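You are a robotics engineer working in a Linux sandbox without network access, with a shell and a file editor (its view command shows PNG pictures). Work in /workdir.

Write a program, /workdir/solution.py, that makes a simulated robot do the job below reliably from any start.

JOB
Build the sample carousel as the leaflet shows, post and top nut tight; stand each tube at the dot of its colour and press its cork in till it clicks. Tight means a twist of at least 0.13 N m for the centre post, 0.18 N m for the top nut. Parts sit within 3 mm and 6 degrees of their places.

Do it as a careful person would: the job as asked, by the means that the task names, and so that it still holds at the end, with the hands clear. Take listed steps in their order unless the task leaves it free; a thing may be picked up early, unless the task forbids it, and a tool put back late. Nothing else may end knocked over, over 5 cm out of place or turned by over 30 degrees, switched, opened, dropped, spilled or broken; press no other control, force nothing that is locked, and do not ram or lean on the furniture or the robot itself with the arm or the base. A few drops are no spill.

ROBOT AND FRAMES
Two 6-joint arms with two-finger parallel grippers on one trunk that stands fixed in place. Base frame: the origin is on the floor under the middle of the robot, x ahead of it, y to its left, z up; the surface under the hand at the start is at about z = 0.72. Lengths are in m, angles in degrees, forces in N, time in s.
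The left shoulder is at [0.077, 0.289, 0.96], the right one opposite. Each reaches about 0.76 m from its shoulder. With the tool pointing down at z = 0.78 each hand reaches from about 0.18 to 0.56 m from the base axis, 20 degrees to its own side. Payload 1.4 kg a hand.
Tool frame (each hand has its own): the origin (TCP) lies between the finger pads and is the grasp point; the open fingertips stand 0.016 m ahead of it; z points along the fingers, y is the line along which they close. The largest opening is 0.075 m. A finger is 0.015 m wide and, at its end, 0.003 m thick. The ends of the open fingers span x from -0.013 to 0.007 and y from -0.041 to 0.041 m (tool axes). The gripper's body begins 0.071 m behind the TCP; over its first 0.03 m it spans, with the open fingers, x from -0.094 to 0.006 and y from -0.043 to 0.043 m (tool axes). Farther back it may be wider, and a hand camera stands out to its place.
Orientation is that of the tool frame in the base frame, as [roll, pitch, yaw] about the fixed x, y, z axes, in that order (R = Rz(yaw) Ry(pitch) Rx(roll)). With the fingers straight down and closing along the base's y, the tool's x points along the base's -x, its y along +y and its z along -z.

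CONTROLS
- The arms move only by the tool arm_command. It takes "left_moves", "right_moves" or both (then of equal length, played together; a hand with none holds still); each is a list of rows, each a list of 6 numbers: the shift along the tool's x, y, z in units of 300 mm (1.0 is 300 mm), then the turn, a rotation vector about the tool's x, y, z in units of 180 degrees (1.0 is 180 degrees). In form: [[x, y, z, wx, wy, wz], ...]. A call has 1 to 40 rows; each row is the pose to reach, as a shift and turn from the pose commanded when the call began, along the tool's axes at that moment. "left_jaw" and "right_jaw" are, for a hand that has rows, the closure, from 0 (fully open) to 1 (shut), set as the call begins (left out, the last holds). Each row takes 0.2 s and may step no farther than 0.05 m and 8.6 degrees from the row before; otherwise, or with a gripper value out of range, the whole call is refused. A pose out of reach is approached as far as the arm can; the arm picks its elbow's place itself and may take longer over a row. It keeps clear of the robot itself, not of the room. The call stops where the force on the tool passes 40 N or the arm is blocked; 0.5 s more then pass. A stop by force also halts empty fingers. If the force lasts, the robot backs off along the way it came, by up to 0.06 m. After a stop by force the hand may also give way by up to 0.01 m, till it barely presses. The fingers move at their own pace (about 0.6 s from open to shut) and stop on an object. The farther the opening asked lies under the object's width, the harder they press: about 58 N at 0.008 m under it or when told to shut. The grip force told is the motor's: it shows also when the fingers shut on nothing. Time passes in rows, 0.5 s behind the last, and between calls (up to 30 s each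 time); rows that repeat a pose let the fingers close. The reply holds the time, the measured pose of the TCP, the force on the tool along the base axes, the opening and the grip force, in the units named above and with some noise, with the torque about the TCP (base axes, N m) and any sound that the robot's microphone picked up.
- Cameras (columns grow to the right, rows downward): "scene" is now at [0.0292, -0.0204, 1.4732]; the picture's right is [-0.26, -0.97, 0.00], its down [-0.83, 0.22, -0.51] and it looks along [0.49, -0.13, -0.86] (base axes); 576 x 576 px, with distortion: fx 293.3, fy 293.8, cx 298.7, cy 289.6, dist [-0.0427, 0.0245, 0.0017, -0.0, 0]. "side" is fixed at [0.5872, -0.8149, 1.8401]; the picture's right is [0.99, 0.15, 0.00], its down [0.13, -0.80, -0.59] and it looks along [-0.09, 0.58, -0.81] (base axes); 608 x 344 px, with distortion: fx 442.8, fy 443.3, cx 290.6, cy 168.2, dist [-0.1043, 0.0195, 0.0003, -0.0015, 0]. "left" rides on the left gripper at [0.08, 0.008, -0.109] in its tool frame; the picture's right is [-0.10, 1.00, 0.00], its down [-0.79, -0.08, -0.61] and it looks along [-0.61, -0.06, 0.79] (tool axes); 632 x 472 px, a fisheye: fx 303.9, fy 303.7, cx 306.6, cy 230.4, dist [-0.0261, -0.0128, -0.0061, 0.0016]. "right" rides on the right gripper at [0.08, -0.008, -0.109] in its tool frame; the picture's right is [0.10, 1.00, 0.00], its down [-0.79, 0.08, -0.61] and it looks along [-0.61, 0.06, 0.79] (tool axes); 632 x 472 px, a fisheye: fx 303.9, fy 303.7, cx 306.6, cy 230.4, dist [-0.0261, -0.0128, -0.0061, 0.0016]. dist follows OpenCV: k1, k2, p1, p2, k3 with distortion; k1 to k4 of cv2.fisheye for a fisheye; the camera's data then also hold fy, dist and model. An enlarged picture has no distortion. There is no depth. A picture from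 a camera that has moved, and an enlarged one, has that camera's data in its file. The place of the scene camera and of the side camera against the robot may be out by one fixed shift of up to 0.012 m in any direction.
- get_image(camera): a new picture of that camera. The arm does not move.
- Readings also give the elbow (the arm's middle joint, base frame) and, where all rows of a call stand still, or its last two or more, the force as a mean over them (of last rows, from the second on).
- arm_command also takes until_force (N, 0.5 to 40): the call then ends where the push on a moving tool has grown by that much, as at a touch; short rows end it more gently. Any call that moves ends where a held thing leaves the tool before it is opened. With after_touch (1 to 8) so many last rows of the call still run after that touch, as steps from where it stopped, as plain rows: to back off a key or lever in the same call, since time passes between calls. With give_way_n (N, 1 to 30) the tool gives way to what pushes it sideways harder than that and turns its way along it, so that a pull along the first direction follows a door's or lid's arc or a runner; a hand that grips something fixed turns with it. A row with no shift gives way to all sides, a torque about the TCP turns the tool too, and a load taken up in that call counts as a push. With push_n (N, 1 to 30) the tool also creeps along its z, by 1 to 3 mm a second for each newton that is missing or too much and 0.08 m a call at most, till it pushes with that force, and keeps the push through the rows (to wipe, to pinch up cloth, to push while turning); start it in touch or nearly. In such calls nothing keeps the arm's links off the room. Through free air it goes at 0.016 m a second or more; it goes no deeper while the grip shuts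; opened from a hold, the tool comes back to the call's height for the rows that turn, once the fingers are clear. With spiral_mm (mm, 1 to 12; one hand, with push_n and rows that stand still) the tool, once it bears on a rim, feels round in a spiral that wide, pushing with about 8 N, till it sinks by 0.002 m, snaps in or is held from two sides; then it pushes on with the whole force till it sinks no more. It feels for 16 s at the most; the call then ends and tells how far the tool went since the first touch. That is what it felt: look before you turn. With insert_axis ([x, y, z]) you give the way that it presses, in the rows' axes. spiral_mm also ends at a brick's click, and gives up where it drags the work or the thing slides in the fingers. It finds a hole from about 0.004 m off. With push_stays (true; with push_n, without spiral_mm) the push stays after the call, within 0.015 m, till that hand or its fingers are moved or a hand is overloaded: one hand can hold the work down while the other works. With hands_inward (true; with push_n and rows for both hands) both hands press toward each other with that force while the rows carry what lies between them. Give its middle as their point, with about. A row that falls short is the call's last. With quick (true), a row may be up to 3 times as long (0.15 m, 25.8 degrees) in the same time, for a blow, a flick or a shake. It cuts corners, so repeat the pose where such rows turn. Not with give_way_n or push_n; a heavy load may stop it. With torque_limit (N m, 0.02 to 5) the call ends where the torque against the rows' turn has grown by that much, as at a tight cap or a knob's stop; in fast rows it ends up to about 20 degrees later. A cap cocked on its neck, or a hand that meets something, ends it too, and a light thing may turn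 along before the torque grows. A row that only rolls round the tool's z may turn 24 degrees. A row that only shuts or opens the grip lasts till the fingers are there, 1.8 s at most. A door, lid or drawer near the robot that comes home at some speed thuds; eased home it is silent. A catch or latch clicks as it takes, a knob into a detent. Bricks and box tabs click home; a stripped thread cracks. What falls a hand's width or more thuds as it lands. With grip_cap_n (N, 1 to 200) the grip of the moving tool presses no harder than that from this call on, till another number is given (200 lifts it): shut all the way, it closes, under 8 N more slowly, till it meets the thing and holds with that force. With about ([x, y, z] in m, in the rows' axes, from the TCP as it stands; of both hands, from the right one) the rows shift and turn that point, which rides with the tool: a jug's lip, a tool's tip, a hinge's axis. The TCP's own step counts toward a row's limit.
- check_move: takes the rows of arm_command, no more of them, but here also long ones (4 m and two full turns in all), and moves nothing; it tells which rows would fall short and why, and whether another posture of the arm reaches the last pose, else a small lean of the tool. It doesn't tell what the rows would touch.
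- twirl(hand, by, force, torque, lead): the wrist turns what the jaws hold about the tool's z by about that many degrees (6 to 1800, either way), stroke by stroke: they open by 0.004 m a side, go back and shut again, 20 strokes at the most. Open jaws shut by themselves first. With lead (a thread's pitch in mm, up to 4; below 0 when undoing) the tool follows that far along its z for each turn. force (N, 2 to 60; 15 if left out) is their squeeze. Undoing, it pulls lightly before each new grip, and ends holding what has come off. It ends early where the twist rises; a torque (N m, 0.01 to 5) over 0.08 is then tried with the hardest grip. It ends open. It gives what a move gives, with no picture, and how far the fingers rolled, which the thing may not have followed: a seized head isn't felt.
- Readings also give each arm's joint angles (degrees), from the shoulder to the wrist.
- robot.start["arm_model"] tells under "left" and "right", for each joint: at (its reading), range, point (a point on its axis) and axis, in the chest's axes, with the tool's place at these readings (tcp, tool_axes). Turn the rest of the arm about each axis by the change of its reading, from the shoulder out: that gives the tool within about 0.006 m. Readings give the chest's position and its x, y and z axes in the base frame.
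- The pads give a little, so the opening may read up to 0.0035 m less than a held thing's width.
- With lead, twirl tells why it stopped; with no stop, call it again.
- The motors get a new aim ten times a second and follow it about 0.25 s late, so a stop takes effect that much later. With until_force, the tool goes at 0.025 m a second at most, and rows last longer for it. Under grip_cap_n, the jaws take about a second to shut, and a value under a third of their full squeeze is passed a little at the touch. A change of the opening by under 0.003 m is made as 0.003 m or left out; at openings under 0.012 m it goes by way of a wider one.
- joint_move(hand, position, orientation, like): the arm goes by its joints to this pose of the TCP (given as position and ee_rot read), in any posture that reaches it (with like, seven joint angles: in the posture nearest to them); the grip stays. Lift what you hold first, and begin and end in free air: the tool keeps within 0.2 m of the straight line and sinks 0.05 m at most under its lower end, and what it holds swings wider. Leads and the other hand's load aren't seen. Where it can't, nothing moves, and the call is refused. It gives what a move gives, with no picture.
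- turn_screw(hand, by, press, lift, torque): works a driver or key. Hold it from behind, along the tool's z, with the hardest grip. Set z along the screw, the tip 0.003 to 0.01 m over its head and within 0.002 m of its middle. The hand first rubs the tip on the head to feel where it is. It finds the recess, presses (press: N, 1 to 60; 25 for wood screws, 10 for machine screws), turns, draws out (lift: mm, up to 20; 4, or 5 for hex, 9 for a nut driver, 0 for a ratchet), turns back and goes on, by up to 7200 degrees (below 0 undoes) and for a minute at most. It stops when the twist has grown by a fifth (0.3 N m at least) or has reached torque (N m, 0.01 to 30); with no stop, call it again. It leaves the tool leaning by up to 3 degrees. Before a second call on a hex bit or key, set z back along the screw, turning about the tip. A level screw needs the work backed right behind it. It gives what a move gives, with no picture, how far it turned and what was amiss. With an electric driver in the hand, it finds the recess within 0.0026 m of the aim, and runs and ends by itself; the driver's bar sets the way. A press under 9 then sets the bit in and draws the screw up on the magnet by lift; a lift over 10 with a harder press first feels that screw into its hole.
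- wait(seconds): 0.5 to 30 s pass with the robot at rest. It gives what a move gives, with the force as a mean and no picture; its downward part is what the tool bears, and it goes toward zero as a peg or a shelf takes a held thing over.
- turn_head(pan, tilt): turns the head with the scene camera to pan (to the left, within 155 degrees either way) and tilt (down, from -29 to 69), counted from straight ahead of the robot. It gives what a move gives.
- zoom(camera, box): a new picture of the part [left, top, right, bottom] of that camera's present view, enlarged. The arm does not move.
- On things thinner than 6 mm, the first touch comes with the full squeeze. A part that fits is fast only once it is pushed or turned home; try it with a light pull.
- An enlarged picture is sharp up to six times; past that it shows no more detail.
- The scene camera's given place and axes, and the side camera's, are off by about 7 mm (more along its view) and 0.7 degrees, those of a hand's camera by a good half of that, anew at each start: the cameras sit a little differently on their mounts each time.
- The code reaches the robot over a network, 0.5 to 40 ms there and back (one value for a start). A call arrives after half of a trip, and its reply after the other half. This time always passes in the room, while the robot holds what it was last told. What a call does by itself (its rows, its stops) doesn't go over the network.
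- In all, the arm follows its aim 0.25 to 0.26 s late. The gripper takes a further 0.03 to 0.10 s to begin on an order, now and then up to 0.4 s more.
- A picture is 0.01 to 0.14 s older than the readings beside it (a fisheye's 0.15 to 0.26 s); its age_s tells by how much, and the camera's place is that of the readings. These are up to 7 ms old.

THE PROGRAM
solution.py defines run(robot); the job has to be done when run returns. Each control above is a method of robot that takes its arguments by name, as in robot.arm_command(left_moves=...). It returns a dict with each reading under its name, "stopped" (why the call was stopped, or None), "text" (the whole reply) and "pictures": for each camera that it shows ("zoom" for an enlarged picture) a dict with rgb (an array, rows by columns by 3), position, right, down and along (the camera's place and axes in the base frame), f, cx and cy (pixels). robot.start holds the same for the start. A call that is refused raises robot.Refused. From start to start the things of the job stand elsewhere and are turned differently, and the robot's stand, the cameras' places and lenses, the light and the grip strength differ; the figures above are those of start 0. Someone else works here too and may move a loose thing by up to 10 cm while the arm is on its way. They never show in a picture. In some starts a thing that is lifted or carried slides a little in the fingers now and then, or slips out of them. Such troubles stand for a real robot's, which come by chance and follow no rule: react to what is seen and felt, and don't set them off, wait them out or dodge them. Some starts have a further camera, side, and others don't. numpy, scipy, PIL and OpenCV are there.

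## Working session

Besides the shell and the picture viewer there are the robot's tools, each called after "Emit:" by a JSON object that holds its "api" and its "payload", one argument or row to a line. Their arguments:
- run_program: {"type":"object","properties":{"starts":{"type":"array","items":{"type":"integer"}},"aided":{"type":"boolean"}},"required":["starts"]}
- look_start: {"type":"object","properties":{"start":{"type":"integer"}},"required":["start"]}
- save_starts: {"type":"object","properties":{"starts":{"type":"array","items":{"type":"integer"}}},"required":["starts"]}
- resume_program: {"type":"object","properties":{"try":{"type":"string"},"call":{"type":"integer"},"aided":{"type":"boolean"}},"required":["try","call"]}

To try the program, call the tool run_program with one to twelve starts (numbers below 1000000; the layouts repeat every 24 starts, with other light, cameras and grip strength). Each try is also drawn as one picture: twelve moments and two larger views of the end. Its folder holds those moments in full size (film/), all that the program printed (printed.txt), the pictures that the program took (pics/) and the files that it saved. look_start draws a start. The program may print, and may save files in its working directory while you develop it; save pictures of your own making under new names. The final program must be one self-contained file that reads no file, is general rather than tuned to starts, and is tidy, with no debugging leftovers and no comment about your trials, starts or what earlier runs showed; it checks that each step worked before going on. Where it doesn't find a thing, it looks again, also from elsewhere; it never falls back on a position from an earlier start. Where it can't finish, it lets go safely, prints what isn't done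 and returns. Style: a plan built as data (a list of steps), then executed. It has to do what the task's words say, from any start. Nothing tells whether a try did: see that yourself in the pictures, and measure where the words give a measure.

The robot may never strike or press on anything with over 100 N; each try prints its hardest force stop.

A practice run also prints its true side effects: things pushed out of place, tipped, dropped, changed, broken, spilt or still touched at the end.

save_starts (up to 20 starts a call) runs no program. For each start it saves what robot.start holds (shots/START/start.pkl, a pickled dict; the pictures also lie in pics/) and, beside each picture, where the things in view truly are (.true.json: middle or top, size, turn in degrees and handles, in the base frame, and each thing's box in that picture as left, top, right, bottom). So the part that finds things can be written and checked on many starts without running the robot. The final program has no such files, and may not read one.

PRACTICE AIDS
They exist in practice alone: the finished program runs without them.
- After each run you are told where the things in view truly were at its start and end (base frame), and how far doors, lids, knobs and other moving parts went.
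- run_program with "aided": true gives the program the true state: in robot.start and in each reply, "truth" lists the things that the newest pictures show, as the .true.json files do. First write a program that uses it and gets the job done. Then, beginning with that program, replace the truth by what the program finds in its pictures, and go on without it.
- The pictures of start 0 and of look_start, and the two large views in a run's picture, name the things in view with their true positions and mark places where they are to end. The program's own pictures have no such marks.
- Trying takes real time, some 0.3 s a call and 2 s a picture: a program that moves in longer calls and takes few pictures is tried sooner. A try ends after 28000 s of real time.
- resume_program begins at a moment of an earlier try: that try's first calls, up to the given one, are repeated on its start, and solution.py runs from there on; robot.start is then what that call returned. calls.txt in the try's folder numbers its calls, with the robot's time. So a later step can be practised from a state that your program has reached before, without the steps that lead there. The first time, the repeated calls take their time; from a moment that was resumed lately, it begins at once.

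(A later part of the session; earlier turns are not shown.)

```bash
cd /workdir && cut -c1-140 runs/023_start15/dev.log 
```

```text
  [389] fit STACK_carou 0.16 at [510.4 -44.9 719.4] moved [ 0.9  2.1  0.4  0.   0.  -0.3]
  [389] fit STACK_carou 0.84 at [510.5 -45.  719.1] moved [-0.2  2.2  0.1  0.  -0.  10. ]
128.0213294133512
  [390] fit NUT_part 0.51 at [510.5 -44.7 807. ] moved [ 0.8  0.4 -0.1 -0.2  0.5  0. ]
[ 0.2 -0.2 87.9] tilt [0.3 0.3] yaw 0.0
== nut tight: call 390, t 885, real 5, cpu 1
  [395] fit TUBE_recog 0.41 at [503.6 144.  720.8] moved [-1.6 -2.3 -7.3  0.1 -0.1 -0. ]
  [396] push 0 miss [ 1.9 -2.1  1.8] turn [ 0.   0.  -0.1] Fz 1.6 Tz 0.00 w 36.0
  [397] push 0 miss [-0.2 -0.6 -0.4] turn [ 0.   0.  -0.1] Fz 0.9 Tz 0.02 w 36.0
  [399] push 0 miss [-3.   1.1 -8.3] turn [0.  0.6 0.1] Fz -1.1 Tz -0.01 w 23.8
  [401] fit TUBE_load 0.58 at [501.1 147.1 752.3] moved [ 1.1  0.5 -1.2  0.6 -1.  -0. ]
Hold(hand=<<run_path>.Hand object at 0x7fd2034cacf0>, lean=32, azimuth=np.float64(200.37072289589454), mark=np.float64(16.619833032478173))
  [404] fit TUBE_load 0.71 at [526.4   5.5 824.6] moved [ 0.  -0.   0.1 -0.1 -0.1  0. ]
  [405] fit STACK_carou 0.82 at [509.7 -43.5 717.5] moved [ 1.7 -0.3 -1.6  0.2  0.3 -0. ]
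  [406] push 0 miss [-1.4  0.1 -4. ] turn [ 0.3  0.4 -0.1] Fz 0.9 Tz -0.02 w 23.8
  [407] push 0 miss [ 1.1 -0.1  0.8] turn [-0.1 -0.2 -0.1] Fz 0.1 Tz 0.04 w 23.8
  [408] push 2 miss [-0.6  0.4 -3.1] turn [ 0.2 -0.   0.1] Fz -0.7 Tz -0.02 w 23.8
[ 0.8085  0.0562 53.481 ]
  [409] push 0 miss [-0.1 -0.4  1.8] turn [ 0.1 -0.2 -0.1] Fz 0.1 Tz 0.00 w 23.8
  [410] push 2 miss [-1.4 -0.4 -3.2] turn [ 0.4  0.3 -0.1] Fz 0.0 Tz -0.02 w 23.8
[ 1.2867  1.3967 -3.2257]
  [411] push 0 miss [-1.2 -0.2 -2.1] turn [ 0.4  0.1 -0. ] Fz -0.1 Tz 0.00 w 23.8
  [413] push 0 miss [ 1.3  0.7 -3.4] turn [-0.1 -0.1  0. ] Fz -1.3 Tz 0.03 w 35.8
  [415] fit TUBE_part 0.66 at [521.8   7.8 727.9] moved [ 0.5 -0.5 -1.7 -0.4  0.7  0. ]
TUBE [ 0.5084 -0.4512 -1.6597] [ 32.9 -41.1  10.3] tilt [0.7 0.4] yaw -0.0
  [418] fit TUBE_recog 0.46 at [565.7 217.1 719.7] moved [-1.5  0.5 -2.6  0.2 -0.2  0. ]
  [419] push 0 miss [1.3 0.2 7.7] turn [ 0.  -0.6  0.3] Fz 0.2 Tz 0.00 w 35.8
  [420] push 0 miss [ 1.5 -1.   0.9] turn [ 0.1 -0.3  0.1] Fz 1.7 Tz -0.04 w 35.8
  [421] push 0 miss [-0.8  1.8 -1.9] turn [-0.1  0.2 -0.1] Fz 1.3 Tz -0.04 w 35.8
  [422] push 0 miss [-0.7 -0.5 -0.6] turn [-0.   0.1  0. ] Fz -0.9 Tz -0.03 w 35.8
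  [424] push 0 miss [-2.1  0.3 -7.6] turn [0.1 1.  0.2] Fz -0.1 Tz -0.01 w 24.3
  [426] fit TUBE_load 0.50 at [562.2 216.4 752.2] moved [-0.5 -1.6 -0.8 -1.2 -0.5  0. ]
Hold(hand=<<run_path>.Hand object at 0x7fd2034cacf0>, lean=32, azimuth=np.float64(200.37112351782008), mark=np.float64(16.301354534284936))
  [429] fit TUBE_load 0.66 at [475.4 -82.4 813.1] moved [ 0.2  0.  -0.1  0.   0.   0. ]
  [430] fit STACK_carou 0.80 at [510.4 -42.4 719.4] moved [ 0.4 -1.2  1.8  0.2  0.4  0.3]
  [431] push 0 miss [-0.1 -1.3  2. ] turn [-0.2 -0.4  0.1] Fz -1.2 Tz -0.01 w 24.3
  [432] push 0 miss [ 0.8 -0.5  6.3] turn [-0.2 -0.4  0.1] Fz -0.7 Tz 0.00 w 24.3
  [433] push 2 miss [-1.1 -1.1 -5.9] turn [ 0.4  0.4 -0.1] Fz -1.3 Tz 0.03 w 24.3
[ 0.6225  1.7571 50.691 ]
  [434] push 0 miss [ 0.8 -0.1  3.6] turn [ 0.1 -0.   0.1] Fz 0.1 Tz 0.01 w 24.3
  [435] push 2 miss [-0.6  0.7 -1.6] turn [0.  0.3 0. ] Fz -0.6 Tz 0.02 w 24.3
[ 1.1886  0.3588 -1.6652]
  [436] push 0 miss [-0.3  0.2 -1.4] turn [-0.   0.   0.2] Fz -1.2 Tz -0.01 w 24.3
  [438] push 0 miss [-0.8 -0.8 -1. ] turn [ 0.  -0.  -0.1] Fz -1.8 Tz -0.04 w 36.3
  [441] fit TUBE_part 0.69 at [477.9 -82.2 728.6] moved [ 0.4 -0.5 -2.8 -0.2  0.7 -0. ]
TUBE [ 0.433  -0.5058 -2.7868] [-11.1  50.2   9.2] tilt [0.7 0.2] yaw -0.0
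== tubes: call 441, t 952, real 84, cpu 7
  [444] fit CORK_recog 0.70 at [ 340.1 -124.1  720.3] moved [-2.9 -0.7  0.9 -0.1 -0.1 -0. ]
  [445] push 0 miss [-1.6  1.8 -1.6] turn [ 0.2  0.3 -0.1] Fz 1.2 Tz 0.03 w 41.3
  [446] push 0 miss [-0.5  1.1 -0.4] turn [-0.   0.2  0.2] Fz 1.5 Tz 0.04 w 41.3
  [448] push 0 miss [-2.5  2.4 -6.8] turn [0.5 0.4 0. ] Fz -1.9 Tz -0.02 w 29.7
  [450] fit CORK_load 0.53 at [ 337.9 -121.3  753.2] moved [-1.1 -0.2 -0.2 -0.8 -0.5 -0. ]
Hold(hand=<<run_path>.Hand object at 0x7fd2034cacf0>, lean=24, azimuth=np.float64(207.3700318366493), mark=np.float64(14.192805446408588))
  [454] fit CORK_load 0.56 at [521.2   6.6 857.7] moved [ 0.  -0.1 -0.2  0.   0.1  0. ]
  [455] fit STACK_carou 0.82 at [510.3 -42.6 717.8] moved [-0.1  0.2 -1.6  0.1  0.2 -0.2]
  [456] fit TUBE_part 0.62 at [522.7   7.9 728. ] moved [-0.8  0.2 -0.1  0.  -0.2  0. ]
  [457] push 0 miss [ 0.1 -0.4  1.4] turn [0.  0.1 0.2] Fz -0.2 Tz 0.01 w 28.6
  [458] push 0 miss [-1.2  0.  -3. ] turn [0.3 0.6 0.1] Fz -0.3 Tz -0.01 w 28.6
  [459] push 2 miss [-1.5  1.2 -5.5] turn [0.3 0.8 0.1] Fz 2.0 Tz -0.01 w 28.6
  [460] push 3 miss [-1.1  0.5 -0.5] turn [0.2 0.4 0.1] Fz 2.3 Tz -0.07 w 28.6
     [ 1.2397  0.7059 -0.5201]
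     TEXT left joints allow a turn about the tool's z of: [130.0, -110.0] ["left joints allow a turn about the tool's z of"]
  [461] push 6 miss [-2.   0.5 -1.5] turn [ 0.2  0.6 -0. ] Fz 4.9 Tz -0.01 w 28.6
     [ 1.8359  1.3894 -1.5349]
     TEXT left joints allow a turn about the tool's z of: [130.0, -110.0] ["left joints allow a turn about the tool's z of"]
  [462] push 9 miss [-1.7  0.6 -2.8] turn [0.2 0.6 0.1] Fz 10.0 Tz 0.03 w 28.6
     [ 1.7461  1.1452 -2.7518]
     TEXT left joints allow a turn about the tool's z of: [130.0, -110.0] ["left joints allow a turn about the tool's z of"]
  [463] push 12 miss [-3.3  1.  -4.1] turn [ 0.4  1.1 -0. ] Fz 11.3 Tz -0.02 w 28.6
     [ 3.2795  2.3032 -4.1348]
     TEXT left joints allow a turn about the tool's z of: [130.0, -110.0] ["left joints allow a turn about the tool's z of"]
  [464] push 15 miss [-4.1  1.2 -5.2] turn [0.4 1.3 0.1] Fz 13.9 Tz -0.02 w 28.6
     [ 3.9519  2.8192 -5.153 ]
     TEXT left joints allow a turn about the tool's z of: [130.0, -110.0] ["left joints allow a turn about the tool's z of"]
  [465] push 18 miss [-5.1  1.7 -6.5] turn [ 0.4  1.4 -0.1] Fz 16.6 Tz -0.03 w 28.6
     [ 5.0244  3.3501 -6.4942]
     TEXT left joints allow a turn about the tool's z of: [130.0, -110.0] ["left joints allow a turn about the tool's z of"]
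  [466] push 21 miss [-6.4  2.8 -9.3] turn [ 0.7  1.7 -0. ] Fz 19.6 Tz 0.01 w 28.6
     [ 6.8815  3.725  -9.2185]
     TEXT left joints allow a turn about the tool's z of: [130.0, -110.0] ["left joints allow a turn about the tool's z of"]
  [467 arm_command] !! {'heard': 'snap'}
  [467] push 24 miss [ -6.6   2.1 -11.5] turn [ 0.7  2.1 -0.1] Fz 21.0 Tz 0.04 w 28.6
     [  6.5891   4.5042 -11.4906]
     TEXT left joints allow a turn about the tool's z of: [130.0, -110.0] | heard: snap ["left joints allow a turn about the tool's z of", '
  [468] push 0 miss [-0.3  0.7 -0.4] turn [0.2 0.4 0.1] Fz -1.3 Tz -0.03 w 28.6
  [470] push 0 miss [-0.3 -2.   1. ] turn [-0.3 -0.4 -0.1] Fz 0.8 Tz -0.07 w 40.6
  [473] fit CORK_part 0.61 at [522.6   8.  811.5] moved [-0.7 -0.5  0.6  0.1 -0.3  0. ]
CORK [-0.6938 -0.4527  0.5512]
  [478] fit CORK_recog 0.73 at [ 352.5 -177.8  719.9] moved [-3.2 -1.1  2.3 -0.  -0.   0. ]
  [479] push 0 miss [-0.1  1.3  1.3] turn [ 0.3 -0.4  0.1] Fz 0.3 Tz 0.01 w 40.6
  [480] push 0 miss [-0.  -0.8 -1.2] turn [-0.   0.2 -0. ] Fz 1.7 Tz -0.05 w 40.6
  [482] push 0 miss [-1.7 -0.8 -4.7] turn [-0.2  0.6  0. ] Fz -2.4 Tz 0.04 w 28.8
  [484] fit CORK_load 0.61 at [ 350.1 -178.5  756.4] moved [-0.1  0.1  0.1 -0.  -0.   0. ]
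Hold(hand=<<run_path>.Hand object at 0x7fd20359dd10>, lean=16, azimuth=np.float64(256.48453140555705), mark=np.float64(13.913832412444815))
  [487] fit CORK_load 0.53 at [478.1 -82.9 854.2] moved [ 0. -0. -0. -0. -0. -0.]
  [488] fit STACK_carou 0.80 at [509.  -42.5 719.7] moved [0.8 1.  1.9 0.1 0.1 0.3]
  [489] fit TUBE_part 0.59 at [477.3 -82.  729.3] moved [-0.1 -0.8  0.4 -0.4 -0.6 -0. ]
  [490] push 0 miss [-0.5  1.3  1.3] turn [-0.1 -0.1 -0. ] Fz 0.1 Tz -0.03 w 28.8
  [491] push 0 miss [0.1 0.4 0.7] turn [-0.1 -0.1 -0.1] Fz 1.0 Tz -0.04 w 28.8
  [492] push 2 miss [-1.7 -1.2 -4.4] turn [-0.5  0.4  0.2] Fz 0.5 Tz -0.01 w 28.8
  [493] push 3 miss [ 0.1 -0.9  1.1] turn [-0.4  0.   0.1] Fz 4.7 Tz 0.00 w 28.8
     [-0.8622  0.6161  1.0571]
     TEXT right joints allow a turn about the tool's z of: [110.0, -120.0] ["right joints allow a turn about the tool's z of"]
  [494] push 6 miss [-0.3 -1.   0.3] turn [-0.4  0.1  0.1] Fz 6.4 Tz -0.01 w 28.8
     [-0.694   1.0414  0.273 ]
     TEXT right joints allow a turn about the tool's z of: [110.0, -120.0] ["right joints allow a turn about the tool's z of"]
  [495] push 9 miss [-1.6 -0.1 -0.3] turn [-0.5  0.2  0.4] Fz 9.0 Tz 0.03 w 28.8
     [ 0.8719  1.5106 -0.302 ]
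     TEXT right joints allow a turn about the tool's z of: [110.0, -120.0] ["right joints allow a turn about the tool's z of"]
  [496] push 12 miss [-1.3 -1.3 -1. ] turn [-0.6  0.2  0.3] Fz 13.1 Tz 0.00 w 28.8
     [-0.285   2.0121 -0.9902]
     TEXT right joints allow a turn about the tool's z of: [110.0, -120.0] ["right joints allow a turn about the tool's z of"]
  [497] push 15 miss [-1.7 -1.9 -1.7] turn [-0.5  0.3  0.2] Fz 14.0 Tz 0.01 w 28.8
     [-0.4717  2.7233 -1.6773]
     TEXT right joints allow a turn about the tool's z of: [110.0, -120.0] ["right joints allow a turn about the tool's z of"]
  [498] push 18 miss [-2.2 -2.3 -2.4] turn [-0.7  0.3  0.3] Fz 17.5 Tz 0.00 w 28.8
     [-0.5558  3.4241 -2.3371]
     TEXT right joints allow a turn about the tool's z of: [110.0, -120.0] ["right joints allow a turn about the tool's z of"]
  [499] push 21 miss [-2.8 -2.3 -3.2] turn [-0.8  0.6  0.2] Fz 21.4 Tz 0.01 w 28.8
     [-0.1341  4.0174 -3.2059]
     TEXT right joints allow a turn about the tool's z of: [110.0, -120.0] ["right joints allow a turn about the tool's z of"]
  [500 arm_command] !! {'heard': 'snap'}
  [500] push 24 miss [-4.4 -3.  -5.8] turn [-1.1  0.8  0.2] Fz 21.7 Tz 0.05 w 28.8
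     [ 0.2159  5.8683 -5.7273]
     TEXT right joints allow a turn about the tool's z of: [110.0, -120.0] | heard: snap ["right joints allow a turn about the tool's z of",
  [501] push 0 miss [-0.1 -1.   0.5] turn [-0.2  0.   0.2] Fz 1.3 Tz -0.05 w 28.8
  [503] push 0 miss [-1.6 -0.4 -6.1] turn [-0.3  0.4 -0.1] Fz -1.0 Tz 0.01 w 40.8
  [505] fit CORK_part 0.65 at [476.8 -83.  813.3] moved [-0.6  0.2  1.1  0.4 -0.1  0. ]
CORK [-0.6104  0.1971  1.0762]
```

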